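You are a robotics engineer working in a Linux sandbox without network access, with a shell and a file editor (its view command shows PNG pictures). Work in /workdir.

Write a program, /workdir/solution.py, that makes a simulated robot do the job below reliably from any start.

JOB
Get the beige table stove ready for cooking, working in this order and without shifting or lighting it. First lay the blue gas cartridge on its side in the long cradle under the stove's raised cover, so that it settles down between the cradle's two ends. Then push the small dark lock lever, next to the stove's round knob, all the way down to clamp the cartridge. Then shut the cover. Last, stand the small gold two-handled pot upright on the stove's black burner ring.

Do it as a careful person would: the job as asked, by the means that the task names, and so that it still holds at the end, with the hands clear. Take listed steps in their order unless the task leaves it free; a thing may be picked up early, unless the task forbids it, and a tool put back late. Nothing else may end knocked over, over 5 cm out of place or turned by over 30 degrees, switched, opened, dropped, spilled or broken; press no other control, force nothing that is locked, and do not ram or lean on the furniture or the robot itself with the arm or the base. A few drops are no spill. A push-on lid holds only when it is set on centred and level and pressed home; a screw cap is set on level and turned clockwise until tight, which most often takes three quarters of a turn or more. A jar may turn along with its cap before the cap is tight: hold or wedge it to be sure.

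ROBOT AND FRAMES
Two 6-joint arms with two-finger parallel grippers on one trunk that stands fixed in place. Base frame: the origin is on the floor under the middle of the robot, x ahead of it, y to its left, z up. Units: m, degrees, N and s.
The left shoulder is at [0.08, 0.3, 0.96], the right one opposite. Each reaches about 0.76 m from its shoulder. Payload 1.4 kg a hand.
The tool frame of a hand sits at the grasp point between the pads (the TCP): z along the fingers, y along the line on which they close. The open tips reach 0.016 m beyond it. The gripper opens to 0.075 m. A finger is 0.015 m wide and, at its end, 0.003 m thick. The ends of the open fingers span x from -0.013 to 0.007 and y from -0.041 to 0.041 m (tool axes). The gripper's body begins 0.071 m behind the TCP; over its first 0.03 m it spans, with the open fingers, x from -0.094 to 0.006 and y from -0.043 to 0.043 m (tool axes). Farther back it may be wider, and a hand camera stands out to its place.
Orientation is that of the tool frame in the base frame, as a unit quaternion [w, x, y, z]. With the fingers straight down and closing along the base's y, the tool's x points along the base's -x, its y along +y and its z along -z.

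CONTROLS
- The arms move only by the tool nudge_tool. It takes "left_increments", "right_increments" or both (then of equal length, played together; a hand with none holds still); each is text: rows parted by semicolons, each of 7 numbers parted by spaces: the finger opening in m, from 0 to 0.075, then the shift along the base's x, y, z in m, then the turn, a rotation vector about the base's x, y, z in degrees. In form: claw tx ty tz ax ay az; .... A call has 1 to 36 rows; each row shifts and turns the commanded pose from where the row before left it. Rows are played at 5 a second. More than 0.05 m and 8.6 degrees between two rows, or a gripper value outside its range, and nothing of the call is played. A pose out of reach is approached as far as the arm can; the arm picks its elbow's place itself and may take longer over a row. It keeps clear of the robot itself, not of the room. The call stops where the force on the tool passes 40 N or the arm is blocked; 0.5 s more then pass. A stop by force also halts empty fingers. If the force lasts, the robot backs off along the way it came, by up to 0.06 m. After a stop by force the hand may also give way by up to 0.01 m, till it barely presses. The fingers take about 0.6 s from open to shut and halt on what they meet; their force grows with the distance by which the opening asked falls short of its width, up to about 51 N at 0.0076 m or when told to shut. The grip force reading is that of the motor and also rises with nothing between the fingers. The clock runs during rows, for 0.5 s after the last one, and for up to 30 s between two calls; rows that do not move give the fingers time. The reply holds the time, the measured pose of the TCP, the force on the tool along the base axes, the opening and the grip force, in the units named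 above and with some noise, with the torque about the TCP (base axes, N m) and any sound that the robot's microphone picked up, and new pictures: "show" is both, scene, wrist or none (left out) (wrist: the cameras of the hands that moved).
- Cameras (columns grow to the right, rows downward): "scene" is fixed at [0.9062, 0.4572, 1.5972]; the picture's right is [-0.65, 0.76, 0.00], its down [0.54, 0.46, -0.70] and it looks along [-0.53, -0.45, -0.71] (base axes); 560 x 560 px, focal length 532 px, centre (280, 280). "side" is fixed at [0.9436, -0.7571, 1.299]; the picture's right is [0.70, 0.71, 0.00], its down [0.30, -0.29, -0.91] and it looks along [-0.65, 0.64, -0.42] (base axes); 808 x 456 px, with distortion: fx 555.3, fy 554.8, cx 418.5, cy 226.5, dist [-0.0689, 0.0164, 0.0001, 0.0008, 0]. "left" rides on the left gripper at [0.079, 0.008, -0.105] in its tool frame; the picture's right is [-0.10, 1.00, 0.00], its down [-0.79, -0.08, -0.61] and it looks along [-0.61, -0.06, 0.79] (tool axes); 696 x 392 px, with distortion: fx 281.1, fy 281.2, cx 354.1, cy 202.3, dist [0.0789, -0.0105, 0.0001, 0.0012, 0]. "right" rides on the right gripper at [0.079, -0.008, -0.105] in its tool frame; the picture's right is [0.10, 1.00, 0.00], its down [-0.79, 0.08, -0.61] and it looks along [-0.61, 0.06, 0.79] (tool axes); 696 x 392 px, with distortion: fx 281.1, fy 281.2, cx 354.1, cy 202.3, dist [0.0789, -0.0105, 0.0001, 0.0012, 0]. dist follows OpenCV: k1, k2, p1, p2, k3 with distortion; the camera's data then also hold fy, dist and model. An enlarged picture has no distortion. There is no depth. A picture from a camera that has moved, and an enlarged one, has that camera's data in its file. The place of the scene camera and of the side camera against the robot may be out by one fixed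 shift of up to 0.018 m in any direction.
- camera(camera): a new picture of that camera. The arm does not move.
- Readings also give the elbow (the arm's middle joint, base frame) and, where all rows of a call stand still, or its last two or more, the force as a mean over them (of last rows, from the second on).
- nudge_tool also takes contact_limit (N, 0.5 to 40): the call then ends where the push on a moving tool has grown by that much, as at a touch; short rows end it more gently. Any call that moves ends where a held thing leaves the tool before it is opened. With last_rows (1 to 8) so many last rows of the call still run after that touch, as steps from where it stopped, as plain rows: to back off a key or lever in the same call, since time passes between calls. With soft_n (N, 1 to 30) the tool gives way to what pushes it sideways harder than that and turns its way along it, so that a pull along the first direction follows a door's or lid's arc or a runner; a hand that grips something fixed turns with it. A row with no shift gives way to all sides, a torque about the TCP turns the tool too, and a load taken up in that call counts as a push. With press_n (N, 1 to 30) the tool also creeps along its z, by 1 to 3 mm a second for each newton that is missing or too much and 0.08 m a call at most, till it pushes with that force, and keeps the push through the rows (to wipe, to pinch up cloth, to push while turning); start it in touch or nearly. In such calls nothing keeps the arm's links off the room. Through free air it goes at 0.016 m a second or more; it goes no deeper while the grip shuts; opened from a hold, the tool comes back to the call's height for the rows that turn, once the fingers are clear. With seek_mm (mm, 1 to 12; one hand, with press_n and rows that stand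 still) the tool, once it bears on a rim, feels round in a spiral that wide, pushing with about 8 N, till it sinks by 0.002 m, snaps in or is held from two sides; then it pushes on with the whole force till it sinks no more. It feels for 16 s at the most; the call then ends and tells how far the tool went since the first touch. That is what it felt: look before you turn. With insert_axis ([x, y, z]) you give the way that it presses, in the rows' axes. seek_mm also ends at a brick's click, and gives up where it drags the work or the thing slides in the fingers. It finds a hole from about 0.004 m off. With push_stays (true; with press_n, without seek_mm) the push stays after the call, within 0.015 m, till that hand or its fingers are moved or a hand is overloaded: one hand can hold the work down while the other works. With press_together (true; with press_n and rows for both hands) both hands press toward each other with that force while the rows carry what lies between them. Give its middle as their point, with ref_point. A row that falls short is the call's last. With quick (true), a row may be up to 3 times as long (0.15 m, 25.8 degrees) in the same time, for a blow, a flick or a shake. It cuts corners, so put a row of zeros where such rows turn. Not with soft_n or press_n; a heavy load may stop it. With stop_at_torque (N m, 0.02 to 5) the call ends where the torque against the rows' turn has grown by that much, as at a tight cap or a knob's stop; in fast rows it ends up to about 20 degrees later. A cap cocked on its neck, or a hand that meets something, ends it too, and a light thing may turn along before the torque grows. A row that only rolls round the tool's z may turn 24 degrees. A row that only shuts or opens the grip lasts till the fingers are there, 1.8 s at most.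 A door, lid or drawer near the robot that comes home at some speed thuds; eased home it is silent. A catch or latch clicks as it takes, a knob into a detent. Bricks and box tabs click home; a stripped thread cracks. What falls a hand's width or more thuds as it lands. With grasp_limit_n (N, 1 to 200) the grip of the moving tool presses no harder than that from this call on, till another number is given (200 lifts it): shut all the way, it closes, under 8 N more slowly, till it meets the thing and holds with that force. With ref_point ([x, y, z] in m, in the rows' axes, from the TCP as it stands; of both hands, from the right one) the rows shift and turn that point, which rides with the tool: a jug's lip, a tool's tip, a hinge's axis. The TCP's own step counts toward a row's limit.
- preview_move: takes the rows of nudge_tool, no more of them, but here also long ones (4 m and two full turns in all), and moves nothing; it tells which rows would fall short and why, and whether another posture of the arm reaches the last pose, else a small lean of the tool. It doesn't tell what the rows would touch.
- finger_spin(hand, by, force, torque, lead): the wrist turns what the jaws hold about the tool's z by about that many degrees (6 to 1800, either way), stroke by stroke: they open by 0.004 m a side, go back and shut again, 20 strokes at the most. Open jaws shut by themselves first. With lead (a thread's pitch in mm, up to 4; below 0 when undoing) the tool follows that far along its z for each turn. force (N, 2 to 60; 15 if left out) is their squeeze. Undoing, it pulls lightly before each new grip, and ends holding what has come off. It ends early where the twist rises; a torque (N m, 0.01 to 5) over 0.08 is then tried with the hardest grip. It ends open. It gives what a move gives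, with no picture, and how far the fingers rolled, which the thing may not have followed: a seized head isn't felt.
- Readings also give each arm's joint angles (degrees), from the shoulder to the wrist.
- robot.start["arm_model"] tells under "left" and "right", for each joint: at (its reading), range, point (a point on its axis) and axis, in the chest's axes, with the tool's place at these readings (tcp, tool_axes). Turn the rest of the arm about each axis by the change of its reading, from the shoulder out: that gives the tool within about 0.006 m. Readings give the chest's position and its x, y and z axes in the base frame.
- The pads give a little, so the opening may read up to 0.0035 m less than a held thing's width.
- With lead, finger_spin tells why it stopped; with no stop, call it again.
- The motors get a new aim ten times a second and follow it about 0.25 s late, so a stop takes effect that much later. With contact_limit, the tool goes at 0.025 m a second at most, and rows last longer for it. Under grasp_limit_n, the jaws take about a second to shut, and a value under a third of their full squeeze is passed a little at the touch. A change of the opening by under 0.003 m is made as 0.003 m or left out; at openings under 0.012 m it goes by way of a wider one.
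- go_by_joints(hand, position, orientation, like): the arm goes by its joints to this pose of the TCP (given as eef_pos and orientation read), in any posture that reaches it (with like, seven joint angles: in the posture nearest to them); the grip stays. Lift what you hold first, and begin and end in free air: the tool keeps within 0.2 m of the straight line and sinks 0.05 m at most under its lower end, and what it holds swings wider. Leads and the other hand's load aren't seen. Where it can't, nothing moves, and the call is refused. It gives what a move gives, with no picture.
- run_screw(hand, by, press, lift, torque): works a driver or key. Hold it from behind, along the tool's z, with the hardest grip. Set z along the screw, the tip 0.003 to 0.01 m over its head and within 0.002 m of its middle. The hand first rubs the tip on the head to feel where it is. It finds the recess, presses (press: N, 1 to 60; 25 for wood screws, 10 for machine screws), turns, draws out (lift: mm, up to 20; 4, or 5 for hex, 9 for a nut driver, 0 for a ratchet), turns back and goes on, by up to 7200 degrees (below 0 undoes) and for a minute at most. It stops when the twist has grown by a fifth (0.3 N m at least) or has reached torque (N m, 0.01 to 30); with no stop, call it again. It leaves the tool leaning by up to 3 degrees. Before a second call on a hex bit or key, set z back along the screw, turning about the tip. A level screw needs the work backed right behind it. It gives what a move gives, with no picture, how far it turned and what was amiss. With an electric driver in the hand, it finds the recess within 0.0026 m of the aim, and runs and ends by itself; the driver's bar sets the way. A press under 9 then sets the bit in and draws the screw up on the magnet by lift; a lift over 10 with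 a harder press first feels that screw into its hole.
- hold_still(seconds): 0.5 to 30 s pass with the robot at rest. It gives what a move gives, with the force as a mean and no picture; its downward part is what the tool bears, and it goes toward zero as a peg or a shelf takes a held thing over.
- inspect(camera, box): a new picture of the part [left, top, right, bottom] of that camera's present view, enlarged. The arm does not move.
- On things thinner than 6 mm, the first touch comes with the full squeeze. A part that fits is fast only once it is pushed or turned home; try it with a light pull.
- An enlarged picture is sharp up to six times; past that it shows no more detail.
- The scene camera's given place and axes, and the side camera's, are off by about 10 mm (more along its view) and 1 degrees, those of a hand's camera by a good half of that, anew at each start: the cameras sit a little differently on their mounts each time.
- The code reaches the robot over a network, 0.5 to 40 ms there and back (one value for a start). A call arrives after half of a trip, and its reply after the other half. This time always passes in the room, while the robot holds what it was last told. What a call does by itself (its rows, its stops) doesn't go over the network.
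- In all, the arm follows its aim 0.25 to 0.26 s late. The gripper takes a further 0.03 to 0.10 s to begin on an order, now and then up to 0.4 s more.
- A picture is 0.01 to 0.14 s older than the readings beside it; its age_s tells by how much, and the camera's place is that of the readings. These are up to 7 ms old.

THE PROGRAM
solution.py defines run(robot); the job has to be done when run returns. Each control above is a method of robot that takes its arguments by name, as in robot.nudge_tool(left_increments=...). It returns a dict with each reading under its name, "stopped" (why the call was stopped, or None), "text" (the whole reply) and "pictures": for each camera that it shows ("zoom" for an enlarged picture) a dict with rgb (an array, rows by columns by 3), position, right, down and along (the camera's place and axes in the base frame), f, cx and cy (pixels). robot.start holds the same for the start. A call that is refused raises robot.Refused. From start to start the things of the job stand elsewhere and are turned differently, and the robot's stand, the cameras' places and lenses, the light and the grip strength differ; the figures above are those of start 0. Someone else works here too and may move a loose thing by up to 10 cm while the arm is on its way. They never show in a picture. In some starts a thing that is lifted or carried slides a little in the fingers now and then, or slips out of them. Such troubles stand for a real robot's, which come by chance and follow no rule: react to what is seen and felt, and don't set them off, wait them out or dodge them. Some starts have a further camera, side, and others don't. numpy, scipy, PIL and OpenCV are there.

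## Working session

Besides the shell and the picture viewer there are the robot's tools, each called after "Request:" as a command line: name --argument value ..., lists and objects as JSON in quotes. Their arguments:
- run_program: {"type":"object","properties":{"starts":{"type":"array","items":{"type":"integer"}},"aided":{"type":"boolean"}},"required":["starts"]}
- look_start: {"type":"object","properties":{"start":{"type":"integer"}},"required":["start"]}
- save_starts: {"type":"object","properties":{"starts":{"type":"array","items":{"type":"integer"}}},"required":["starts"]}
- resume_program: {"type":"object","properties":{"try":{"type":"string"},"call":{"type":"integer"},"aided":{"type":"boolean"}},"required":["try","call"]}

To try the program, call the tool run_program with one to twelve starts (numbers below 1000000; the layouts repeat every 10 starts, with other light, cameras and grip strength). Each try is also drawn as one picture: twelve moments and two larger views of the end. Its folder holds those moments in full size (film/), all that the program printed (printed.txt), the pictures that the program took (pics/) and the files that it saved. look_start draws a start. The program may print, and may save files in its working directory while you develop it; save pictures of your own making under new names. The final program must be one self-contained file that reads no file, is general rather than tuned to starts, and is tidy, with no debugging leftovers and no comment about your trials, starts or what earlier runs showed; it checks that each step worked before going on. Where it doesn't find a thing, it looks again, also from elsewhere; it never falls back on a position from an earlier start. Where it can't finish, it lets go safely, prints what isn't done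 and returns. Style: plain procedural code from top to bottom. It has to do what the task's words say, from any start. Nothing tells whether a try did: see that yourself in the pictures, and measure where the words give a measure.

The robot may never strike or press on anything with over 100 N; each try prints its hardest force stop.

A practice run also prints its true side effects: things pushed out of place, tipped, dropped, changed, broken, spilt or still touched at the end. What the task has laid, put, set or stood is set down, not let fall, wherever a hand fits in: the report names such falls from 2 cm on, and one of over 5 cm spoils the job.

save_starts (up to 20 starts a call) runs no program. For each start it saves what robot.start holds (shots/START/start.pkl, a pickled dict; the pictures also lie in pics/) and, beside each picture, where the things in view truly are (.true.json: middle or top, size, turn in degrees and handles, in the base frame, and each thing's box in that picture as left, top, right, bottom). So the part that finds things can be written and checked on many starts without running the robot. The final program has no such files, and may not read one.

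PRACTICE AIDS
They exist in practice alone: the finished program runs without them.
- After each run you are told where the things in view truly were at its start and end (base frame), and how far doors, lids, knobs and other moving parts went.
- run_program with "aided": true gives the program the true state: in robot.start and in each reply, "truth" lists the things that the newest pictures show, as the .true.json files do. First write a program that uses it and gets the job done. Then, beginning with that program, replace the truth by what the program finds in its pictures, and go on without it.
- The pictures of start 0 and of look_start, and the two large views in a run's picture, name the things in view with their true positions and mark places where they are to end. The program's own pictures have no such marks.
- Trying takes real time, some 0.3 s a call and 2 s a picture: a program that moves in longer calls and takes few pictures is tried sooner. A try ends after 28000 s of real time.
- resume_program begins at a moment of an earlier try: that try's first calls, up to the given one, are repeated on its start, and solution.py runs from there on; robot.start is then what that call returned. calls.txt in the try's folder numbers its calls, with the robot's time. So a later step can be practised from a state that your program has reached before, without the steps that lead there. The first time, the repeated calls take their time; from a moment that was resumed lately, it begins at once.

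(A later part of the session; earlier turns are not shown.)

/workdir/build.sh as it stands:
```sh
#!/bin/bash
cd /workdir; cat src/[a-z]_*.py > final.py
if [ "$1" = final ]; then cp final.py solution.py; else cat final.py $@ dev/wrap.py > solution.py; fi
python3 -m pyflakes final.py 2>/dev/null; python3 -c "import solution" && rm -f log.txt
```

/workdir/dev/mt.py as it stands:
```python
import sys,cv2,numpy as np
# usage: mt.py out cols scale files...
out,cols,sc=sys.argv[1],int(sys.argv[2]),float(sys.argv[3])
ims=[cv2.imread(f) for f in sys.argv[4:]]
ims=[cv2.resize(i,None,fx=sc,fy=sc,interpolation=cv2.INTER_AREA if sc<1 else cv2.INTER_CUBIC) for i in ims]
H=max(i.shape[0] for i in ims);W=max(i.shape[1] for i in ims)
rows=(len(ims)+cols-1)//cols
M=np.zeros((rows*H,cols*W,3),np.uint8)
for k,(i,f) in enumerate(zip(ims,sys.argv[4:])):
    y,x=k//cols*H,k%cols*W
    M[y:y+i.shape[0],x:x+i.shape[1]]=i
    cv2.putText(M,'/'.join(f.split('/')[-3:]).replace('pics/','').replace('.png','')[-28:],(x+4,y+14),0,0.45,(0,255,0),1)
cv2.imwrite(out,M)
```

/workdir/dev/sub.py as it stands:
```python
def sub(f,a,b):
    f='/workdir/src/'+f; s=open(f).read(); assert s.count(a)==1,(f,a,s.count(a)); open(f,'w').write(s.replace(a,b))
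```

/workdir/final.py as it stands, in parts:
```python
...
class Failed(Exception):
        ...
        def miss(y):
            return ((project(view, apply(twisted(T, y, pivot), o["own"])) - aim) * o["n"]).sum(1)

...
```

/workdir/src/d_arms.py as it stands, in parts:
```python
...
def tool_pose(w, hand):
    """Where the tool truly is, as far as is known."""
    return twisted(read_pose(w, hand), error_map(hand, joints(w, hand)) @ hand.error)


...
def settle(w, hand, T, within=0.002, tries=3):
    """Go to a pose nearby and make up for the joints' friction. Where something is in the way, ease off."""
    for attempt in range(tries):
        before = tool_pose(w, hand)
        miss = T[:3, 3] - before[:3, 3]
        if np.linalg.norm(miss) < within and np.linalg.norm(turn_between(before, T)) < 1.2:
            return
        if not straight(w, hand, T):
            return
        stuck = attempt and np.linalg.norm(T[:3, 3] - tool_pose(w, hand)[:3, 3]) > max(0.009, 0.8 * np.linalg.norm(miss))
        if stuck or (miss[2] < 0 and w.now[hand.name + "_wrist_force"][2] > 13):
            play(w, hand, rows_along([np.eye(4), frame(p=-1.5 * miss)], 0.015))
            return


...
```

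```bash
cd /workdir && cat src/f_hold.py src/g_can.py
```

```text
# ---------------------------------------------------------------- taking and setting down

def backed_off(T, distance):
    """The tool's pose raised in the plane of its fingers."""
    up = UP - T[2, 1] * T[:3, 1]
    return shifted(T, distance * up / np.linalg.norm(up))


def back_off(w, hand):
    """Draw the hand up from what lies between and under its fingers, slowly at first."""
    T = tool_pose(w, hand)
    straight(w, hand, backed_off(T, 0.04), step=0.008)
    straight(w, hand, within_reach(hand, backed_off(T, 0.075)))


def room_to_take(w, hand, name, pose, grasp):
    """How far the open hand stays from all else when it comes down on a thing at this pose; -1 if it can't."""
    T, points = pose @ grasp, skin(hand_shape(OPENING[name]))
    poses = [backed_off(T, z) for z in (0, 0.035, 0.07)]
    if (apply(T, points)[:, 2].min() < w.stove[2, 3] + 0.003 or min(slack(hand, U) for U in poses[::2]) < 4
            or gap(SHAPES[name], apply(grasp, skin(wrist_shape()))) < 0.008):
        return -1.0
    things = placed(stove_shape(w), w.stove) + loose_things(w, name)
    return min(gap(things, apply(U, points)) for U in poses)


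def touching(p, yaw, tilt, roll):
    """The pose in which the lowest part of the shut fingers is at p."""
    T = pointing((0, 0, 0), yaw, tilt, roll)
    tips = apply(T, skin(finger_shape(0.0), 0.003))
    return shifted(T, p - tips[tips[:, 2] < tips[:, 2].min() + 0.002].mean(0))


def take(w, hand, name, grasp, opening):
    """Come down on a thing, watching it, and grip it."""
    hand.opening, trouble = opening, "has moved"
    travel(w, hand, backed_off(w.things[name] @ grasp, 0.07))
    for heights in ((0.065, 0.04), (0.02, 0.0), (0.0,)):
        if not follow(w, hand, name):
            break
        for z in heights:
            settle(w, hand, backed_off(w.things[name] @ grasp, z))
    else:
        set_grip(w, hand, 0.0)
        if GRIPPED[name][0] < width(w, hand) < GRIPPED[name][1]:
            hand.held, hand.grip = name, relative(tool_pose(w, hand), w.things[name])
            hand.grip[1, 3] = np.linalg.inv(grasp)[1, 3]
            return
        set_grip(w, hand, opening)
        trouble = "wasn't gripped"
    lose(w, name, w.things[name])
    raise Failed("the %s %s" % (name, trouble))


def held_pose(w, hand):
    return tool_pose(w, hand) @ hand.grip


def holding_at(hand, T):
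    """The tool's pose that brings the held thing to T."""
    return T @ np.linalg.inv(hand.grip)


def feel_grip(w, hand):
    """Fail if the held thing has left the fingers; its place then counts as unknown."""
    name = hand.held
    if w.now[hand.name + "_finger_force"] < 15:
        set_grip(w, hand, 0.0)
    if not GRIPPED[name][0] < width(w, hand) < GRIPPED[name][1]:
        lose(w, name, held_pose(w, hand))
        hand.held = None
        raise Failed("the %s slipped out of the fingers" % name)


def check_grip(w, hand):
    """Feel and look how the held thing sits in the fingers."""
    feel_grip(w, hand)
    view = look(w, hand)
    feel_grip(w, hand)
    T, pose, model = tool_pose(w, hand), held_pose(w, hand), wire(SHAPES[hand.held], 0.003)
    for scale in (1, 3):
        cov = spread(scale * np.array([0.004, 0.001, 0.004]), (2, 4 * scale, 1.5), T[:3, :3])
        fit = align(view, model, pose, cov, T[:3, 3])
        if fit.score > 0.42 and fit.seen > 20:
            hand.grip = relative(T, fit.pose)
            return


def let_go(w, hand, opening):
    """Open the fingers and draw them up off the thing."""
    feel_grip(w, hand)
    w.things[hand.held], hand.held = level(held_pose(w, hand)), None
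    set_grip(w, hand, opening)
    back_off(w, hand)


def carry_over(w, hand, goal):
    """Carry the held thing low over the table to the stove's side, turning it on the way, and from there to a pose
    over the stove. That keeps it from the table's edge for as long as it is high."""
    x, y, z = apply(np.linalg.inv(w.stove), goal[:3, 3])
    low = 0.03 + (CAN_RADIUS if hand.held == "cartridge" else 0)
    points, solids = hand_points(w, hand), placed(stove_shape(w), w.stove)
    for out in np.arange(0.26, 0.42, 0.01) if not over_stove(w, held_pose(w, hand)[:3, 3]) else ():
        T = holding_at(hand, shifted(goal, w.stove[:3, :3] @ [-x, side_of(hand) * out - y, low - z]))
        if gap(solids, apply(T, points)) > 0.04 and slack(hand, T) > 3:
            travel(w, hand, T)
            feel_grip(w, hand)
            break
    travel(w, hand, holding_at(hand, goal))


def set_down(w, hand, rest):
    """Carry the held thing to just above a place, lower it on to it, and let go."""
    above = shifted(rest, 0.03 * UP)
    if over_stove(w, rest[:3, 3]):
        carry_over(w, hand, above)
    else:
        travel(w, hand, holding_at(hand, above))
    for z, within in ((0.012, 0.003), (-0.001, 0.0025)):
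        check_grip(w, hand)
        settle(w, hand, holding_at(hand, shifted(rest, z * UP)), within)
    let_go(w, hand, OPENING[hand.held])


def plan_rest(w, hand, name, grasps):
    """A pose for a thing on the table beside the stove, near where it is, that suits all of these grasps."""
    middle = (-0.025, side_of(hand) * 0.38, CAN_RADIUS if name == "cartridge" else 0)
    spots = [np.add(middle, (x, y, 0)) for x, y in product((-0.015, 0.015), (-0.025, 0.025))]
    options = []
    for spot, yaw in product(spots, range(0, 360, 10)):
        rest = w.stove @ yawed(yaw, spot)
        spare = min(slack(hand, rest @ grasp) for grasp in grasps)
        swing = sum(np.linalg.norm(turn_between(w.stove @ pointing(spot, 0), rest @ grasp)) for grasp in grasps)
        options.append((min(spare, 22) - swing / 15 - 50 * np.linalg.norm(rest[:3, 3] - w.things[name][:3, 3]), rest))
    for _, rest in sorted(options, key=lambda option: -option[0]):
        if all(room_to_take(w, hand, name, rest, grasp) > 0.019 for grasp in grasps):
            return rest
    raise Failed("there is no place to put the %s" % name)


# ---------------------------------------------------------------- the cartridge

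def can_grasp(side, along, tilt, roll=0.0):
    """The tool's pose in the cartridge's frame; side is 1 with the camera toward the nozzle, -1 the other way."""
    return frame(turn([roll, 0, 0])) @ pointing((along, 0, 0.002), 90 + 90 * side, tilt)


def seat_pose(w, above=0.0):
    return w.stove @ yawed(180, SEAT + above * UP)


def between_walls(w, can):
    """Whether a cartridge at this pose lies along the cradle with some of it below the cradle's walls."""
    T = relative(w.stove, can)
    return abs(T[0, 3]) < 0.12 and abs(T[1, 3] - SEAT[1]) < 0.016 and abs(T[1, 0]) < 0.15 and T[2, 3] < 0.1


def plan_can_grasp(w, hand, can, for_cradle):
    """The plainest way with room enough to take a cartridge that lies at this pose, or None."""
    if for_cradle:
        ways = [way for way in product((1,), (0, 0.012, 0.024, -0.012), (20, 24, 15))
                if all(slack(hand, seat_pose(w, z) @ can_grasp(*way)) > 4 for z in (0, 0.08))]
    else:
        ways = product((1, -1), (0, 0.02, -0.02, 0.04, -0.04, -0.055), (10, 0, 24, 38))
    ways = sorted((way + (roll,) for way in ways for roll in (0, 10, -10, 20, -20, 27, -27)),
                  key=lambda way: abs(way[1]) / 0.012 + abs(way[3]) / 8)
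    best, most = None, 0.012 if for_cradle else 0.005
    for way in ways:
        room = room_to_take(w, hand, "cartridge", can, can_grasp(*way))
        if room > most:
            best, most = way, room
        if room > 0.015:
            break
    return best


def take_from_cradle(w, hand):
    """Lift a cartridge that has fallen into the cradle straight out of it; True if it points the right way."""
    can = w.things["cartridge"]
    side = 1 if can[:3, 0] @ w.stove[:3, 0] < 0 else -1
    higher = max(0.0, w.stove[2, 3] + LOWEST_IN_CRADLE - can[2, 3])
    take(w, hand, "cartridge", shifted(can_grasp(side, 0, 20), higher * UP), NARROW + 0.002)
    back_off(w, hand)
    check_grip(w, hand)
    return side == 1


def take_can(w, hand, way):
    """Grip the cartridge, lift it a little, and draw it out from under the raised cover."""
    take(w, hand, "cartridge", can_grasp(*way), OPEN)
    T = backed_off(tool_pose(w, hand), 0.02)
    near = apply(relative(w.stove, T @ hand.grip), skin(CAN, 0.03))
    near = near[(np.abs(near[:, 0]) < 0.16) & (near[:, 1] < HINGE[1]) & (near[:, 2] < 0.1)]
    out = shifted(T, -max(near[:, 1].max(initial=-1) + 0.27, 0) * w.stove[:3, 1])
    straight(w, hand, T, out, shifted(out, 0.025 * UP))
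    hand.grip = hand.grip @ frame(turn([way[3], 0, 0]))
    check_grip(w, hand)


def lower_can(w, hand, *heights):
    """Bring the held cartridge to these heights over its seat in turn; True if it follows, level."""
    for above in heights:
        T = holding_at(hand, seat_pose(w, above))
        T[2, 3] = max(T[2, 3], w.stove[2, 3] + LOWEST_IN_CRADLE)
        settle(w, hand, T, 0.0015)
    wanted = T @ hand.grip
    check_grip(w, hand)
    miss = relative(wanted, held_pose(w, hand))
    return np.linalg.norm(miss[:3, 3]) < 0.008 and miss[0, 0] > np.cos(np.radians(4))


def lay_in_cradle(w, hand):
    carry_over(w, hand, seat_pose(w, 0.08))
    check_grip(w, hand)
    for _ in range(3):
        if lower_can(w, hand, 0.07) and lower_can(w, hand, 0.055, 0.03) and lower_can(w, hand, 0.002):
            let_go(w, hand, NARROW)
            return
    raise Failed("the cartridge doesn't go down into the cradle")


def lies_in_cradle(w, view):
    """Whether the view fits a cartridge down in its seat better than one that is reversed or rides on an end."""
    seat, screens = seat_pose(w), placed(stove_shape(w), w.stove)
    guesses = [seat, seat @ yawed(180, (0, 0, 0))]
    guesses += [seat @ frame(turn([0, pitch, 0]), (-0.001 * pitch, 0, 0.0016 * abs(pitch))) for pitch in (-14, 9, 16)]
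    fits = [fit_can(view, T, spread((0.008, 0.005, 0.004), (0.1, 3, 2), T[:3, :3]), screens) for T in guesses]
    fit = max(fits, key=lambda fit: fit.score + 0.2 * fit.band)
    ends = apply(relative(seat, fit.pose), [(0.09, 0, 0), (-0.09, 0, 0)])
    return fit.score > 0.5 and ends[0, 0] > ends[1, 0] and ends[:, 2].max() < 0.012


def check_cradle(w, hand):
    hand.opening = OPEN
    for place, yaw in OVER_CRADLE:
        travel(w, hand, w.stove @ pointing(SEAT + place, yaw, 20))
        if lies_in_cradle(w, look(w, hand)):
            w.things["cartridge"] = seat_pose(w)
            return
    lose(w, "cartridge", seat_pose(w))
    raise Failed("the cartridge doesn't lie down in the cradle")


def roll_out(w, hand):
    """Roll a cartridge that lies too far under the cover away from the stove, with the fingertips on top of it."""
    can, points, solids = w.things["cartridge"], skin(hand_shape(0.0)), placed(stove_shape(w), w.stove)
    away = can[:3, 1] * np.sign(can[:3, 1] @ -w.stove[:3, 1])
    for inset, along, (yaw, tilt) in product((0.014, 0.005, -0.004), (-0.01, 0.02, -0.04, 0.05, -0.07),
                                             ((90, 10), (120, 30))):
        top = apply(can, (along, 0, np.sqrt(CAN_RADIUS ** 2 - inset ** 2) - 0.004)) - inset * away
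        T = touching(top, heading(away) + yaw, tilt, 50)
        path = [shifted(T, out * away + up * UP) for out, up in ((0.06, 0.06), (0.015, 0.016), (0, 0), (0.075, 0))]
        if all(slack(hand, U) > 4 and gap(solids, apply(U, points)) > 0.006 for U in path):
            break
    else:
        lose(w, "cartridge", can)
        raise Failed("the cartridge lies where it can't be taken")
    travel(w, hand, path[0])
    if follow(w, hand, "cartridge"):
        moved = w.things["cartridge"][:3, 3] - can[:3, 3]
        set_grip(w, hand, 0.0)
        for T in path[1:3]:
            settle(w, hand, shifted(T, moved), 0.003, 2)
        straight(w, hand, shifted(path[3], moved), shifted(path[3], 0.04 * UP), step=0.008)
    lose(w, "cartridge", can)


def load_cartridge(w):
    """Take the cartridge and lay it in. If it can't be taken in a way that suits the cradle, move it first."""
    hand = w.hands["right"]
    for _ in range(5):
        if w.things["cartridge"] is None:
            locate(w, hand, "cartridge")
        can = w.things["cartridge"]
        if between_walls(w, can):
            suits = take_from_cradle(w, hand)
        else:
            way = plan_can_grasp(w, hand, can, True)
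            suits = way is not None
            way = way or plan_can_grasp(w, hand, can, False)
            if way is None:
                roll_out(w, hand)
                continue
            take_can(w, hand, way)
        if suits:
            lay_in_cradle(w, hand)
            check_cradle(w, hand)
            return
        set_down(w, hand, plan_rest(w, hand, "cartridge", (np.linalg.inv(hand.grip), can_grasp(1, 0, 20))))
    raise Failed("the cartridge can't be taken in a way that suits the cradle")
```

```bash
cd /workdir && cat src/h_stove.py src/i_pot.py src/z_run.py dev/wrap.py dev/drop_pot.py dev/lg.sh dev/sum.py
```

```text
# ---------------------------------------------------------------- the lever and the cover

def press_down(w, hand, bottom, force):
    """Press straight down till the tool stands still against that force, or has passed the bottom; then ease off."""
    start, lead = tool_pose(w, hand)[2, 3], 0.0
    while True:
        before = tool_pose(w, hand)[2, 3]
        step = max(0.006, 0.7 * (before - bottom))
        ran = play(w, hand, rows_along([np.eye(4), frame(p=-step * UP)], 0.004))
        now = tool_pose(w, hand)[2, 3]
        lead += step - (before - now)
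        stands = before - now < 0.0012 and w.now[hand.name + "_wrist_force"][2] > force
        if not ran or stands or now < bottom - 0.008 or lead > 0.012 + 0.002 * force:
            break
    play(w, hand, rows_along([np.eye(4), frame(p=(start - now + max(lead, 0) * ran) * UP)], 0.01))


def lever_depth(w, view):
    """How far down the lever shows in a view, or None."""
    depths = np.arange(-0.004, LEVER_TRAVEL + 0.007, 0.001)
    screens = placed(BODY + cover_shape(w.cover), w.stove)
    fits = [refine(view, wire(lever_shape(depth), 0.002), w.stove, spread((0.001, 0.001, 0.0005), 0.05),
                   screens=screens, reaches=(3, 3)) for depth in depths]
    best = int(np.argmax([fit.score for fit in fits]))
    return float(depths[best]) if view["anchored"] and fits[best].score > 0.4 else None


def lock_lever(w):
    hand = w.hands["right"]
    T = w.stove @ touching(LEVER, 90, 0, -22)
    for force in (11, 17, 24):
        travel(w, hand, shifted(T, 0.06 * UP))
        set_grip(w, hand, 0.0)
        for z in (0.035, 0.012):
            look(w, hand)
            settle(w, hand, shifted(T, z * UP))
        press_down(w, hand, T[2, 3] - LEVER_TRAVEL, force)
        hand.opening = OPEN
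        travel(w, hand, w.stove @ pointing(LEVER + (-0.06, -0.01, 0.07), 60, 15, -15))
        depth = lever_depth(w, look(w, hand))
        if depth is not None:
            w.lever = depth
            if depth > LEVER_TRAVEL - 0.003:
                w.lever = LEVER_TRAVEL
                return
    raise Failed("the lever didn't go down")


def cover_angle(w, view):
    """The angle at which the cover shows in a view, or None. It can't be where the cartridge's label shows."""
    label = apply(w.stove, grid(SEAT + (0.01, 0, CAN_RADIUS - 0.003), (0.05, 0.012), 0.006))
    blue, (row, col) = blueness(view), nearest(view, project(view, label))
    top = mean_over(view, blue, apply(w.stove, grid(RING * [1, 1, 0] + STOVE_TOP * UP, 0.11, 0.01)))[0]
    shows = (blue[row, col] > top + 0.25) & (view["valid"][row, col] > 0)
    angles, screens = np.arange(-3, COVER_OPEN + 6, 1.5), placed(BODY, w.stove)
    scores = [match(view, outline(view, wire(cover), w.stove, screens))
              - (shows & hidden(placed(cover, w.stove), label, view["pose"][:3, 3])).mean()
              for cover in map(cover_shape, angles)]
    best = int(np.argmax(scores))
    return float(angles[best]) if view["anchored"] and scores[best] > 0.42 else None


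def astride(w, angle):
    """The tool's pose with the cover's edge between the fingers, beside the handle, and on the inner one's pad."""
    edge = apply(frame(turn([angle, 0, 0]), HINGE), (-0.075, 0.097, 0.016))
    deeper = np.interp(angle, (10, 60, 90), (-0.002, 0.012, 0.02))
    return w.stove @ pointing(edge, 0, 40, np.clip(0.6 * (angle - 90), -32, 20)) @ frame(p=(0, -ASTRIDE / 2, deeper))


def lead_cover(w, hand):
    """Lead the cover along its arc between the fingers: the outer one pushes it over, the inner one eases it home."""
    start = max(w.cover - 12, 12)
    T = astride(w, start)
    travel(w, hand, within_reach(hand, backed_off(T, 0.055)))
    set_grip(w, hand, ASTRIDE)
    for z in (0.04, 0.0):
        look(w, hand)
        settle(w, hand, backed_off(T, z))
    for begin, end, step in ((start, 65, 0.008), (65, 35, 0.008), (35, 12, 0.004), (12, 0, 0.0005)):
        angles = np.linspace(min(begin, start), min(end, start), 6)[1:]
        if not straight(w, hand, *[astride(w, angle) for angle in angles], step=step):
            raise Failed("the cover is held up")
    straight(w, hand, shifted(astride(w, 0), 0.025 * w.stove[:3, 1] + 0.006 * UP), step=0.002)
    straight(w, hand, shifted(tool_pose(w, hand), 0.05 * UP))
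    w.cover = 0.0


def find_cover(w, hand):
    """Look at what angle the cover stands, and note it."""
    hand.opening = OPEN
    for guess, (place, yaw) in product((w.cover, COVER_OPEN), OVER_CRADLE):
        w.cover = guess
        travel(w, hand, w.stove @ pointing(SEAT + place, yaw, 20))
        angle = cover_angle(w, look(w, hand))
        if angle is not None:
            w.cover = angle if angle > 4 else 0.0
            return
    raise Failed("the cover can't be made out")


def shut_cover(w):
    hand = w.hands["right"]
    find_cover(w, hand)
    if w.cover > 0:
        lead_cover(w, hand)
        find_cover(w, hand)
    if w.cover > 0:
        raise Failed("the cover didn't shut")
    park(w, hand)


# ---------------------------------------------------------------- the pot

def pot_grasp(angle, side, tilt):
    """The tool's pose in the pot's frame, pinching the rim at that angle from a handle."""
    return yawed(angle, (0, 0, 0)) @ pointing((POT_RADIUS, 0, POT_HEIGHT - 0.012), 90 * side, tilt)


def ring_pose(w, hand, grasp, pot):
    """The pot's pose on the ring that suits this grasp best, and how well."""
    options = []
    for swing in range(-90, 91, 15):
        T = yawed(heading(pot[:3, 0]) + swing, apply(w.stove, RING))
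        spare = min(slack(hand, shifted(T, z * UP) @ grasp) for z in (0, 0.05))
        options.append((min(spare, 18) - abs(swing) / 30 if spare > 4 else -np.inf, T))
    return max(options, key=lambda option: option[0])


def plan_pot(w, hand):
    """The best grasp on the pot's rim between its handles, and the pose on the ring that goes with it."""
    pot, options = w.things["pot"], []
    for angle, side, tilt in product((90, 70, 110, 270, 250, 290), (1, -1), (20, 10, 28)):
        grasp = pot_grasp(angle, side, tilt)
        if room_to_take(w, hand, "pot", pot, grasp) > 0.012:
            merit, ring = ring_pose(w, hand, grasp, pot)
            merit += min(slack(hand, pot @ grasp), 25) / 3 - abs(angle % 180 - 90) / 20 - abs(tilt - 20) / 10
            options.append((merit, grasp, ring))
    merit, grasp, ring = max(options, key=lambda option: option[0], default=(-np.inf, None, None))
    if merit == -np.inf:
        lose(w, "pot", pot)
        raise Failed("the pot stands where it can't be taken")
    return grasp, ring


def check_ring(w, hand):
    """Look whether the pot stands level on the middle of the ring."""
    ring, bowl = apply(w.stove, RING), wire(pot_shape(handles=False), 0.003)
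    for swing in (0, 25):
        travel(w, hand, viewpoint(w, hand, ring, swing))
        view = look(w, hand)
        fit = align(view, bowl, frame(p=ring), spread((0.008, 0.008, 0.004), (3, 3, 0.1)))
        if (fit.score > 0.4 and golden(view, fit.pose) and np.linalg.norm(fit.pose[:3, 3] - ring) < 0.015
                and fit.pose[2, 2] > np.cos(np.radians(6))):
            return
    lose(w, "pot", frame(p=ring))
    raise Failed("the pot doesn't stand on the ring")


def place_pot(w):
    hand = w.hands["left"]
    if w.things["pot"] is None:
        locate(w, hand, "pot")
    grasp, ring = plan_pot(w, hand)
    take(w, hand, "pot", grasp, OPENING["pot"])
    straight(w, hand, shifted(tool_pose(w, hand), 0.035 * UP))
    check_grip(w, hand)
    set_down(w, hand, ring)
    check_ring(w, hand)


# ---------------------------------------------------------------- the job

def new_world(robot):
    return SimpleNamespace(robot=robot, now=robot.start, stove=None, stove_in_doubt=True, cover=COVER_OPEN, lever=0.0,
                           things={"cartridge": None, "pot": None}, last={},
                           hands={name: new_hand(robot.start, name) for name in HANDS},
                           cameras=[name for name in ("scene", "side") if name in robot.start["pictures"]])


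def get_ready(w):
    """Lift the hands clear, find the stove, and calibrate the hands' cameras over the table."""
    if w.stove_in_doubt:
        for hand in w.hands.values():
            back_off(w, hand)
        find_stove(w)
    for hand in w.hands.values():
        for swing in (15, 30, 0):
            park(w, hand, swing, 0.24, 0.2, 0)
            if calibrate(w, hand):
                break
        park(w, hand)


def lower_and_open(w, hand):
    """Lower the held thing straight down till it bears on something, and let go."""
    lowest = apply(held_pose(w, hand), skin(SHAPES[hand.held]))[:, 2].min()
    down = frame(p=(w.stove[2, 3] - 0.005 - lowest) * UP)
    play(w, hand, rows_along([np.eye(4), down], 0.005), contact_limit=12)
    lose(w, hand.held, held_pose(w, hand))
    name, hand.held = hand.held, None
    set_grip(w, hand, OPENING[name])


def withdraw(w, hand):
    """Put what the hand holds back on the table, and take the hand away."""
    try:
        if hand.held:
            feel_grip(w, hand)
            back_off(w, hand)
            set_down(w, hand, plan_rest(w, hand, hand.held, [np.linalg.inv(hand.grip)]))
    except Failed as trouble:
        print("Also, %s." % trouble)
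        if hand.held:
            lower_and_open(w, hand)
    if tool_pose(w, hand)[2, 3] < w.stove[2, 3] + 0.23:
        back_off(w, hand)
    park(w, hand)


def recover(w):
    """Get back to a state from which a step can begin: the stove's place known, both hands empty and clear."""
    if w.stove_in_doubt:
        find_stove(w)
    for hand in w.hands.values():
        withdraw(w, hand)


def succeeds(w, step):
    """Try a step till it works, or has gone wrong in the same way four times."""
    troubles = []
    while len(troubles) < 12 and max(map(troubles.count, troubles), default=0) < 4:
        try:
            if troubles:
                recover(w)
            step(w)
            return True
        except (Failed, w.robot.Refused) as trouble:
            print("Trouble: %s." % trouble)
            troubles.append(str(trouble))
    return False


def run(robot):
    w = new_world(robot)
    steps = [(load_cartridge, "lay the cartridge in the cradle"), (lock_lever, "push the lock lever down"),
             (shut_cover, "shut the cover"), (place_pot, "stand the pot on the burner ring")]
    if succeeds(w, get_ready):
        while steps and succeeds(w, steps[0][0]):
            steps.pop(0)
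    for hand in w.hands.values() if w.stove is not None else ():
        try:
            withdraw(w, hand)
        except (Failed, robot.Refused) as trouble:
            print("Trouble: %s." % trouble)
    print("Not done: %s." % "; ".join(words for _, words in steps) if steps else "The stove is ready for cooking.")

# ---- development wrapper (not part of the final program)
import pickle as _pk, time as _tm, traceback as _tb, sys as _sys
_log = open("log.txt", "w")
_n = [0]
_W = [None]
def _say(*a):
    _log.write(" ".join(str(x) for x in a) + "\n"); _log.flush()
def _mm(v): return np.round(np.asarray(v) * 1000, 1).tolist()
def _ps(T):
    w = _W[0]
    if T is None: return "None"
    U = relative(w.stove, T) if w is not None and w.stove is not None else T
    return "%s h%.1f p%.1f" % (_mm(U[:3, 3]), heading(U[:3, 0]), np.degrees(np.arcsin(U[2, 0])))
def _wrap(name, after):
    f = globals()[name]
    def g(*a, **k):
        r = f(*a, **k); after(r, *a, **k); return r
    globals()[name] = g
def _after_world(r, *a): _W[0] = r
_wrap("new_world", _after_world)
def _after_play(r, w, hand, rows, **o):
    if np.abs(rows).max() == 0 and o.get("show"): return
    n = w.now
    _say("  t%.1f %s %s(%s) n%d d%s -> %s F%s w%.4f g%.0f%s%s" % (n["time"], hand.name[0], _sys._getframe(3).f_code.co_name, _sys._getframe(2).f_code.co_name, len(rows), _mm(np.sum(rows, 0)[:3]), _ps(tool_pose(w, hand)), n[hand.name + "_wrist_force"], width(w, hand), n[hand.name + "_finger_force"],
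        " STOP " + str(n["stopped"]) if n["stopped"] else "", "".join(" | " + l for l in n["text"].split("\n") if "reach" in l or "sound" in l or "hear" in l)))
_wrap("play", _after_play)
def _after_align(r, view, model, T, cov, pivot=None, screens=(), tries=4):
    who = _sys._getframe(2).f_code.co_name
    if who == "fit_can": who = _sys._getframe(4).f_code.co_name
    if who == "<genexpr>": who = "check_cradle"
    if who.startswith("search"): return
    _note(who, view, [(model, r.pose, screens)])
    _say("    #%d %s score %.2f seen %.0f odd %.1f twist %s %s -> %s" % (_n[0], who, r.score, r.seen, r.odd, _mm(r.twist[:3]), np.round(r.twist[3:], 1).tolist(), _ps(r.pose) if who not in ("look", "room_view", "calibrate") else ""))
_wrap("align", _after_align)
def _after_fit_can(r, *a, **k):
    if not _sys._getframe(2).f_code.co_name.startswith("search"): _say("      band", r.band)
_wrap("fit_can", _after_fit_can)
def _note(who, view, items):
    _n[0] += 1
    im = np.clip(np.exp(view["log"]) - 25, 0, 255).astype(np.uint8)[..., ::-1].copy()
    im[view["valid"] == 0] //= 2
    for model, T, screens in items:
        for u in outline(view, model, T, screens)["uv"]:
            cv2.circle(im, tuple(np.rint(u * 8).astype(int).tolist()), 6, (0, 255, 0), -1, cv2.LINE_AA, 3)
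    cv2.imwrite("d%03d_%s.jpg" % (_n[0], who), im)
def _after_search(shape):
    def after(r, view, middle, reach, screens, on_table):
        _note("search", view, [(wire(shape), r.pose, screens)] if r else [])
        _pk.dump(({k: (v.astype(np.float16) if k == "log" else v) for k, v in view.items() if k != "kept"}, middle, reach, _W[0].stove), open("s%03d.pkl" % _n[0], "wb"))
        _say("    #%d search" % _n[0], r and "score %.2f merit %.2f sure %d seen %.0f %s" % (r.score, r.merit, r.sure, r.seen, _ps(r.pose)))
    return after
_wrap("search_can", _after_search(CAN)); _wrap("search_pot", _after_search(POT))
for _name in ("plan_can_grasp", "plan_pot", "calibrate", "follow", "lever_depth", "cover_angle", "between_walls"):
    if _name in globals():
        _wrap(_name, lambda r, *a, _name=_name, **k: _say(" =", _name, np.round(r, 3) if isinstance(r, (tuple, float)) and np.ndim(r[0] if isinstance(r, tuple) else r) == 0 else (r if isinstance(r, (bool, np.bool_)) or r is None else "")))
_wrap("find_stove", lambda r, w: _say(" = stove", np.round(w.stove[:3, 3], 4), round(heading(w.stove[:3, 0]), 1)))
_wrap("lever_depth", lambda r, w, view: _note("lever", view, [(wire(lever_shape(r or 0), 0.002), w.stove, placed(BODY, w.stove))]))
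_wrap("cover_angle", lambda r, w, view: _note("cover", view, [(wire(cover_shape(r or 0)), w.stove, placed(BODY, w.stove))]))
_run = run
def run(robot):
    t = _tm.process_time()
    try:
        _run(robot)
    except Exception:
        _say(_tb.format_exc()); print(_tb.format_exc()[-600:])
    _say("cpu %.0f" % (_tm.process_time() - t))
_print = print
def print(*a):
    _say(" PRINT", *a); _print(*a)
_wrap("take", lambda r, *a, **k: _say(" = take True"))

# ---- forced drop (development only)
_DROP = dict(name="pot", done=False)
_play0 = play
def play(w, hand, rows, **o):
    import sys
    f = sys._getframe(1)
    names = []
    while f: names.append(f.f_code.co_name); f = f.f_back
    if hand.held == _DROP["name"] and not _DROP["done"] and "carry_over" in names and "travel" in names and np.sum(rows, 0)[2] > 0.04:
        _DROP["done"] = True
        seed = int(np.asarray(w.robot.start["pictures"]["scene"]["rgb"]).sum())
        k = int(np.random.default_rng(seed).uniform(0.8, 0.97) * len(rows))
        _play0(w, hand, rows[:k])
        _say(" PRINT forced drop at row", k, "of", len(rows), _ps(held_pose(w, hand)))
        hand.opening = 0.075 if hand.held == "cartridge" else 0.02
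        _play0(w, hand, list(rows[k:k + 2]) + [np.zeros(6)] * 2)
        hand.opening = 0.0
        _play0(w, hand, np.zeros((3, 6)))
        return False
    return _play0(w, hand, rows, **o)
def run(robot):
    w = new_world(robot)
    succeeds(w, get_ready)
    print(succeeds(w, load_cartridge if _DROP["name"] == "cartridge" else place_pot))
#!/bin/bash
# lg.sh run [from-pattern] [n] : the log without settle lines
sed -n "/${2:-.}/,\$p" /workdir/runs/$1/log.txt | grep -v "settle(straight).*g[0-9]*$" | sed -e 's/twist //; s/score /s/; s/seen /n/; s/\.0\b//g; s/, /,/g; s/  */ /g' | cut -c1-${4:-150} | head -${3:-60}
import sys,glob,re
# summary of runs: events only
for d in sorted(glob.glob('/workdir/runs/%s_start*'%sys.argv[1]),key=lambda d:int(d.split('start')[-1])):
    L=open(d+'/log.txt').read().split('\n'); ev=[]
    for l in L:
        t=re.match(r'\s+t([\d.]+) ',l)
        if 'STOP' in l: ev.append('STOP@%s %s'%(t.group(1),l.split('):')[1][:26]))
        if 'heard' in l: ev.append('%s@%s'%(l.split('heard:')[1].strip()[:20],t.group(1)))
        if 'out of reach' in l: ev.append('reach@'+t.group(1))
        if re.match(r' = (follow|take|calibrate|can_in_cradle|pot_on_ring) False',l): ev.append(l[3:].replace(' False','!'))
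        if l.startswith(' = take True'): ev.append('take')
        if l.startswith(' = lever_depth') or l.startswith(' = cover_angle'): ev.append(l[3:].replace('_depth','').replace('_angle',''))
        if l.startswith(' PRINT'): ev.append('<'+l[7:].replace('Trouble: the ','')[:60]+'>')
        if 'roll_out(travel' in l: ev.append('rollout')
        if 'Failed' in l and 'raise' not in l or 'Error' in l: ev.append(l[:80])
    sc=lambda k:[float(x) for x in re.findall(r'#\d+ %s score ([\d.]+) seen (?:\d\d\d|[4-9]\d)'%k,'\n'.join(L))]
    print(d.split('/')[-1],'|',', '.join(ev),'| min',' '.join('%s %.2f'%(k[-5:],min(sc(k))) for k in ('calibrate','look','follow','check_grip','check_cradle','check_ring') if sc(k)))
```

```bash
cd /workdir && python3 dev/sum.py 021; dev/lg.sh 021_start40 "forced" 60; ls runs/021_start40 | head -50
```

```text
021_start40 | take, <forced drop at row 16 of 19 [16.4, 107.5, 153.2] h-162.6 p-0>, <pot slipped out of the fingers.>, follow!, <pot has moved.>, <pot isn't to be seen.>, <pot isn't to be seen.>, <pot isn't to be seen.>, <pot isn't to be seen.>, <False> | min brate 0.67 look 0.51 ollow 0.22 _grip 0.58
021_start41 | take, <forced drop at row 15 of 19 [11.9, 126.5, 137.2] h165.2 p2.0>, <pot slipped out of the fingers.>, <pot isn't to be seen.>, <pot isn't to be seen.>, <pot isn't to be seen.>, <pot isn't to be seen.>, <False> | min brate 0.60 look 0.48 ollow 0.46 _grip 0.45
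021_start42 | follow!, <pot has moved.>, take, <forced drop at row 16 of 19 [18.6, 107.5, 152.4] h20.5 p0.9>, <pot slipped out of the fingers.>, take, <True> | min brate 0.62 look 0.48 ollow 0.24 _grip 0.49 _ring 0.57
021_start44 | take, <forced drop at row 17 of 19 [9.1, 88.2, 149.3] h176.8 p-0.2>, <pot slipped out of the fingers.>, take, <True> | min brate 0.67 look 0.51 ollow 0.49 _grip 0.48 _ring 0.61
 PRINT forced drop at row 16 of 19 [16.4,107.5,153.2] h-162.6 p-0.8
 t64.1 l carry_over(travel) n19 d[4,-233.8,115.7] -> [-10.5,129.7,228] h-161.9 p-29.9 F[-5.1,3.2,-2.9] w0.0000 g39
 PRINT Trouble: the pot slipped out of the fingers.
 t65.6 l back_off(straight) n5 d[-0.1,0.3,40] -> [-11.4,130.3,265.7] h-161.9 p-30 F[1.2,0.4,1.8] w0.0000 g40
 t67.3 l back_off(straight) n5 d[-56,19.7,37.2] -> [-62.1,148.5,300.1] h-162.3 p-29.9 F[9.1,-4.2,6.3] w0.0000 g39
 t69.9 l park(travel) n10 d[-197.9,174.7,-40.2] -> [-261.3,325.2,264.4] h-169.1 p-19.9 F[1.8,-2.7,3.4] w0.0000 g39
 t70.7 r park(travel) n1 d[-0.2,-0.7,-1.1] -> [-255.7,-349.8,260.5] h170 p-20.1 F[1.7,0.6,2.3] w0.0750 g0
 t73.6 l inspect_stove(travel) n11 d[191,-240.6,5.5] -> [-75.6,84.4,270.6] h153.1 p-22.4 F[-8.5,6.3,-6.2] w0.0750 g0
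 #17 look s0.59 n1002 odd 0.8 [-0.9,1.5,-0.3] [-1.1,0,-0.1] -> 
 #18 search s0.42 merit 0.47 sure 0 n317 [145.1,-136.5,15.7] h34 p-14.4
 #19 search s0.45 merit 0.50 sure 0 n311 [139.4,-114.1,109.1] h12.1 p-3.4
 #20 search s0.44 merit 0.48 sure 0 n357 [95.3,-58.5,132.3] h33.9 p-7.1
 t79.7 l inspect_stove(travel) n6 d[70.9,36.5,-3] -> [-2.1,119.7,264] h121.5 p-47.3 F[9.7,-3,4] w0.0750 g0
 #21 look s0.67 n762 odd 0.7 [1.1,1.4,-0.8] [-0.1,-0.3,0.2] -> 
 #22 search s0.55 merit 0.61 sure 0 n260 [193.4,-321.1,60.1] h133.1 p12.6
 #23 search s0.42 merit 0.49 sure 0 n301 [171.8,-209.9,97.6] h107.3 p13.5
 #24 search s0.53 merit 0.63 sure 1 n409 [279.3,-208.9,111.3] h168.8 p-3
 t86.6 l inspect_stove(travel) n10 d[-287.9,34.4,-23] -> [-291.8,150.6,245.9] h141.6 p-8.8 F[-1.8,1.3,-1.8] w0.0750 g0
 #25 look s0.59 n882 odd 0.6 [-0.2,-0.3,2.2] [0.1,0.4,-0.4] -> 
 #26 search None
 #27 search None
 #28 search None
 t90.2 l inspect_table(travel) n8 d[130.8,174.9,25.7] -> [-160.1,327.1,268.3] h-172.5 p-21.4 F[-4.1,-1,-3.2] w0.0750 g0
 #29 look s0.56 n608 odd 0.8 [1.8,-1,-3.1] [0.5,0,0.2] -> 
 #30 search s0.46 merit 0.64 sure 1 n180 [-131.8,207.8,-0.6] h170.9 p-0.3
 = plan_pot 
 t95.9 l take(travel) n6 d[41.7,-52.2,-138.5] -> [-116.7,276.4,137.4] h171.6 p-29 F[-2.5,0.9,1.2] w0.0451 g0
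 #31 look s0.52 n515 odd 0.8 [-2,-1.3,-0.5] [-0.2,-0.4,-0.1] -> 
 #32 follow s0.22 n255 odd 1.4 [1.6,0.3,5.2] [-0.2,0.2,0.2] -> [-130.4,208.3,5.2] h171.1 p0.2
 = follow False
 PRINT Trouble: the pot has moved.
 t99.2 l back_off(straight) n6 d[0,-0.1,40] -> [-118.8,277.8,168.1] h171.4 p-27.3 F[-0.8,-0.7,-3] w0.0451 g0
 t100.3 l back_off(straight) n3 d[3.3,-0.9,43.9] -> [-114.5,277.2,212.4] h171.3 p-28.5 F[3.4,0.1,-0.2] w0.0451 g0
 t102.2 l park(travel) n6 d[-145,46.8,48] -> [-255.8,320.2,267.1] h-170.3 p-20.9 F[0.7,-1.3,1.3] w0.0451 g0
 t103 r park(travel) n1 d[0.6,0.3,0] -> [-255.8,-349.5,259.9] h170.3 p-20 F[1.4,-0.3,1.3] w0.0750 g0
 t104.3 l inspect_table(travel) n1 d[-13.6,3.7,2.9] -> [-272.5,324.6,267] h-168.8 p-15.7 F[-1.5,-1.4,-2.8] w0.0750 g0
 #33 look s0.54 n766 odd 0.7 [0.7,0.1,-0.3] [0.3,0.5,0.3] -> 
 #34 search s0.31 merit 0.46 sure 0 n477 [-140.8,208.7,21.8] h149.5 p-1.1
 t109.2 l inspect_table(travel) n9 d[-9.8,53.8,2.2] -> [-283,379.7,268] h151.1 p-21.4 F[-1.2,-2.9,-3.3] w0.0750 g0
 #35 look s0.57 n785 odd 0.3 [-0.3,0.4,-0.1] [-0.2,-0.1,-0.1] -> 
 #36 search s0.31 merit 0.48 sure 0 n454 [-147,220.2,-0.3] h155.8 p-0.3
 t115.9 l inspect_table(travel) n17 d[4.8,-168.6,-27.5] -> [-279.3,209.1,244.2] h-149.5 p-22.3 F[1.2,1.5,1.2] w0.0750 g0
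 #37 look s0.60 n633 odd 0.6 [0.1,-0.2,3.7] [-0.2,0.1,-0.1] -> 
 #38 search None
 t120.8 l inspect_stove(travel) n9 d[184.2,-113.7,29.4] -> [-98.9,98.8,269.9] h153.1 p-28 F[-8,4.2,-5.5] w0.0750 g0
 #39 look s0.59 n1066 odd 0.6 [-0.3,2.7,-0.7] [-0.3,-0.3,0.3] -> 
 #40 search s0.45 merit 0.51 sure 0 n347 [172.8,-141.5,83.2] h12 p-1.3
 #41 search s0.45 merit 0.50 sure 0 n465 [125.7,-73.1,109.1] h30.9 p-8.4
 #42 search s0.39 merit 0.43 sure 0 n383 [153.4,201.6,107.9] h16.2 p-20.7
 t127.9 l inspect_stove(travel) n6 d[97.1,48.7,-2.5] -> [-1,145.4,273.9] h120.5 p-48.5 F[0.3,-0.9,1.9] w0.0750 g0
 #43 look s0.70 n851 odd 0.6 [0.1,-0.4,-1.8] [-0.1,-0.2,-0.2] -> 
 #44 search s0.51 merit 0.58 sure 0 n240 [211.9,-336.1,51.6] h133.5 p11.1
 #45 search s0.43 merit 0.48 sure 0 n329 [190.8,-173,114.4] h91.8 p6.6
 #46 search s0.53 merit 0.61 sure 0 n318 [305.9,-240.9,111] h41.8 p3.6
 t135.2 l inspect_stove(travel) n10 d[-283.8,15.3,-32.8] -> [-279.5,157.7,235.4] h145.1 p-8.1 F[2.7,-1.4,1.4] w0.0750 g0
 #47 look s0.53 n716 odd 0.5 [0.6,-1.1,2.4] [0.2,0.3,-0.1] -> 
 #48 search None
 #49 search None
 #50 search None
 t138.9 l park(travel) n7 d[18.2,165,27.3] -> [-261.7,323.9,261.7] h-170.1 p-19.7 F[2.1,-0.8,3.5] w0.0750 g0
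calls.txt
d001_calibrate.jpg
d002_calibrate.jpg
d003_calibrate.jpg
d004_calibrate.jpg
d005_room_view.jpg
d006_search.jpg
d007_look.jpg
d008_search.jpg
d009_look.jpg
d010_follow.jpg
d011_look.jpg
d012_follow.jpg
d013_look.jpg
d014_follow.jpg
d015_look.jpg
d016_check_grip.jpg
d017_look.jpg
d018_search.jpg
d019_search.jpg
d020_search.jpg
d021_look.jpg
d022_search.jpg
d023_search.jpg
d024_search.jpg
d025_look.jpg
d026_search.jpg
d027_search.jpg
d028_search.jpg
d029_look.jpg
d030_search.jpg
d031_look.jpg
d032_follow.jpg
d033_look.jpg
d034_search.jpg
d035_look.jpg
d036_search.jpg
d037_look.jpg
d038_search.jpg
d039_look.jpg
d040_search.jpg
d041_search.jpg
d042_search.jpg
d043_look.jpg
d044_search.jpg
d045_search.jpg
d046_search.jpg
d047_look.jpg
d048_search.jpg
d049_search.jpg
```

```bash
cd /workdir && rm -f v.png && python3 dev/mt.py v.png 2 0.8 runs/021_start40/d017_look.jpg runs/021_start40/d024_search.jpg runs/021_start40/d030_search.jpg runs/021_start40/d032_follow.jpg runs/021_start41/d017_look.jpg runs/021_start41/d021_look.jpg
```

```text
(no output)
```

View /workdir/v.png

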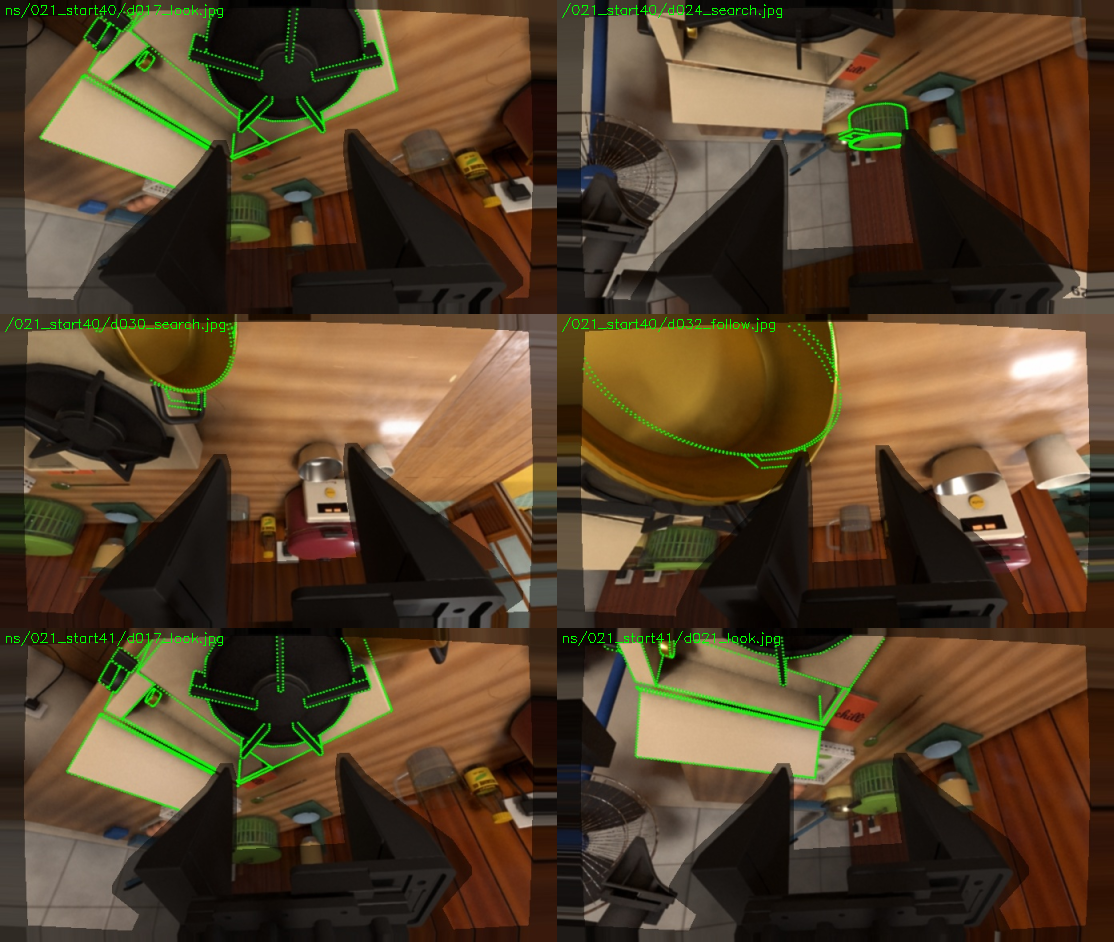

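```bash
cd /workdir && python3 - <<'E'
exec(open('dev/sub.py').read())
sub('d_arms.py','''        stuck = attempt and np.linalg.norm(T[:3, 3] - tool_pose(w, hand)[:3, 3]) > max(0.009, 0.8 * np.linalg.norm(miss))
        if stuck or (miss[2] < 0 and w.now[hand.name + "_wrist_force"][2] > 13):
''','''        left = np.linalg.norm(T[:3, 3] - tool_pose(w, hand)[:3, 3])
        stuck = attempt > 0 and left > max(0.009, 0.8 * np.linalg.norm(miss))
        if stuck or (miss[2] < 0 and w.now[hand.name + "_wrist_force"][2] > 13):
''')
E
./build.sh; awk 'length>120' final.py; cp -r src src_bak4
```

```text
(no output)
```

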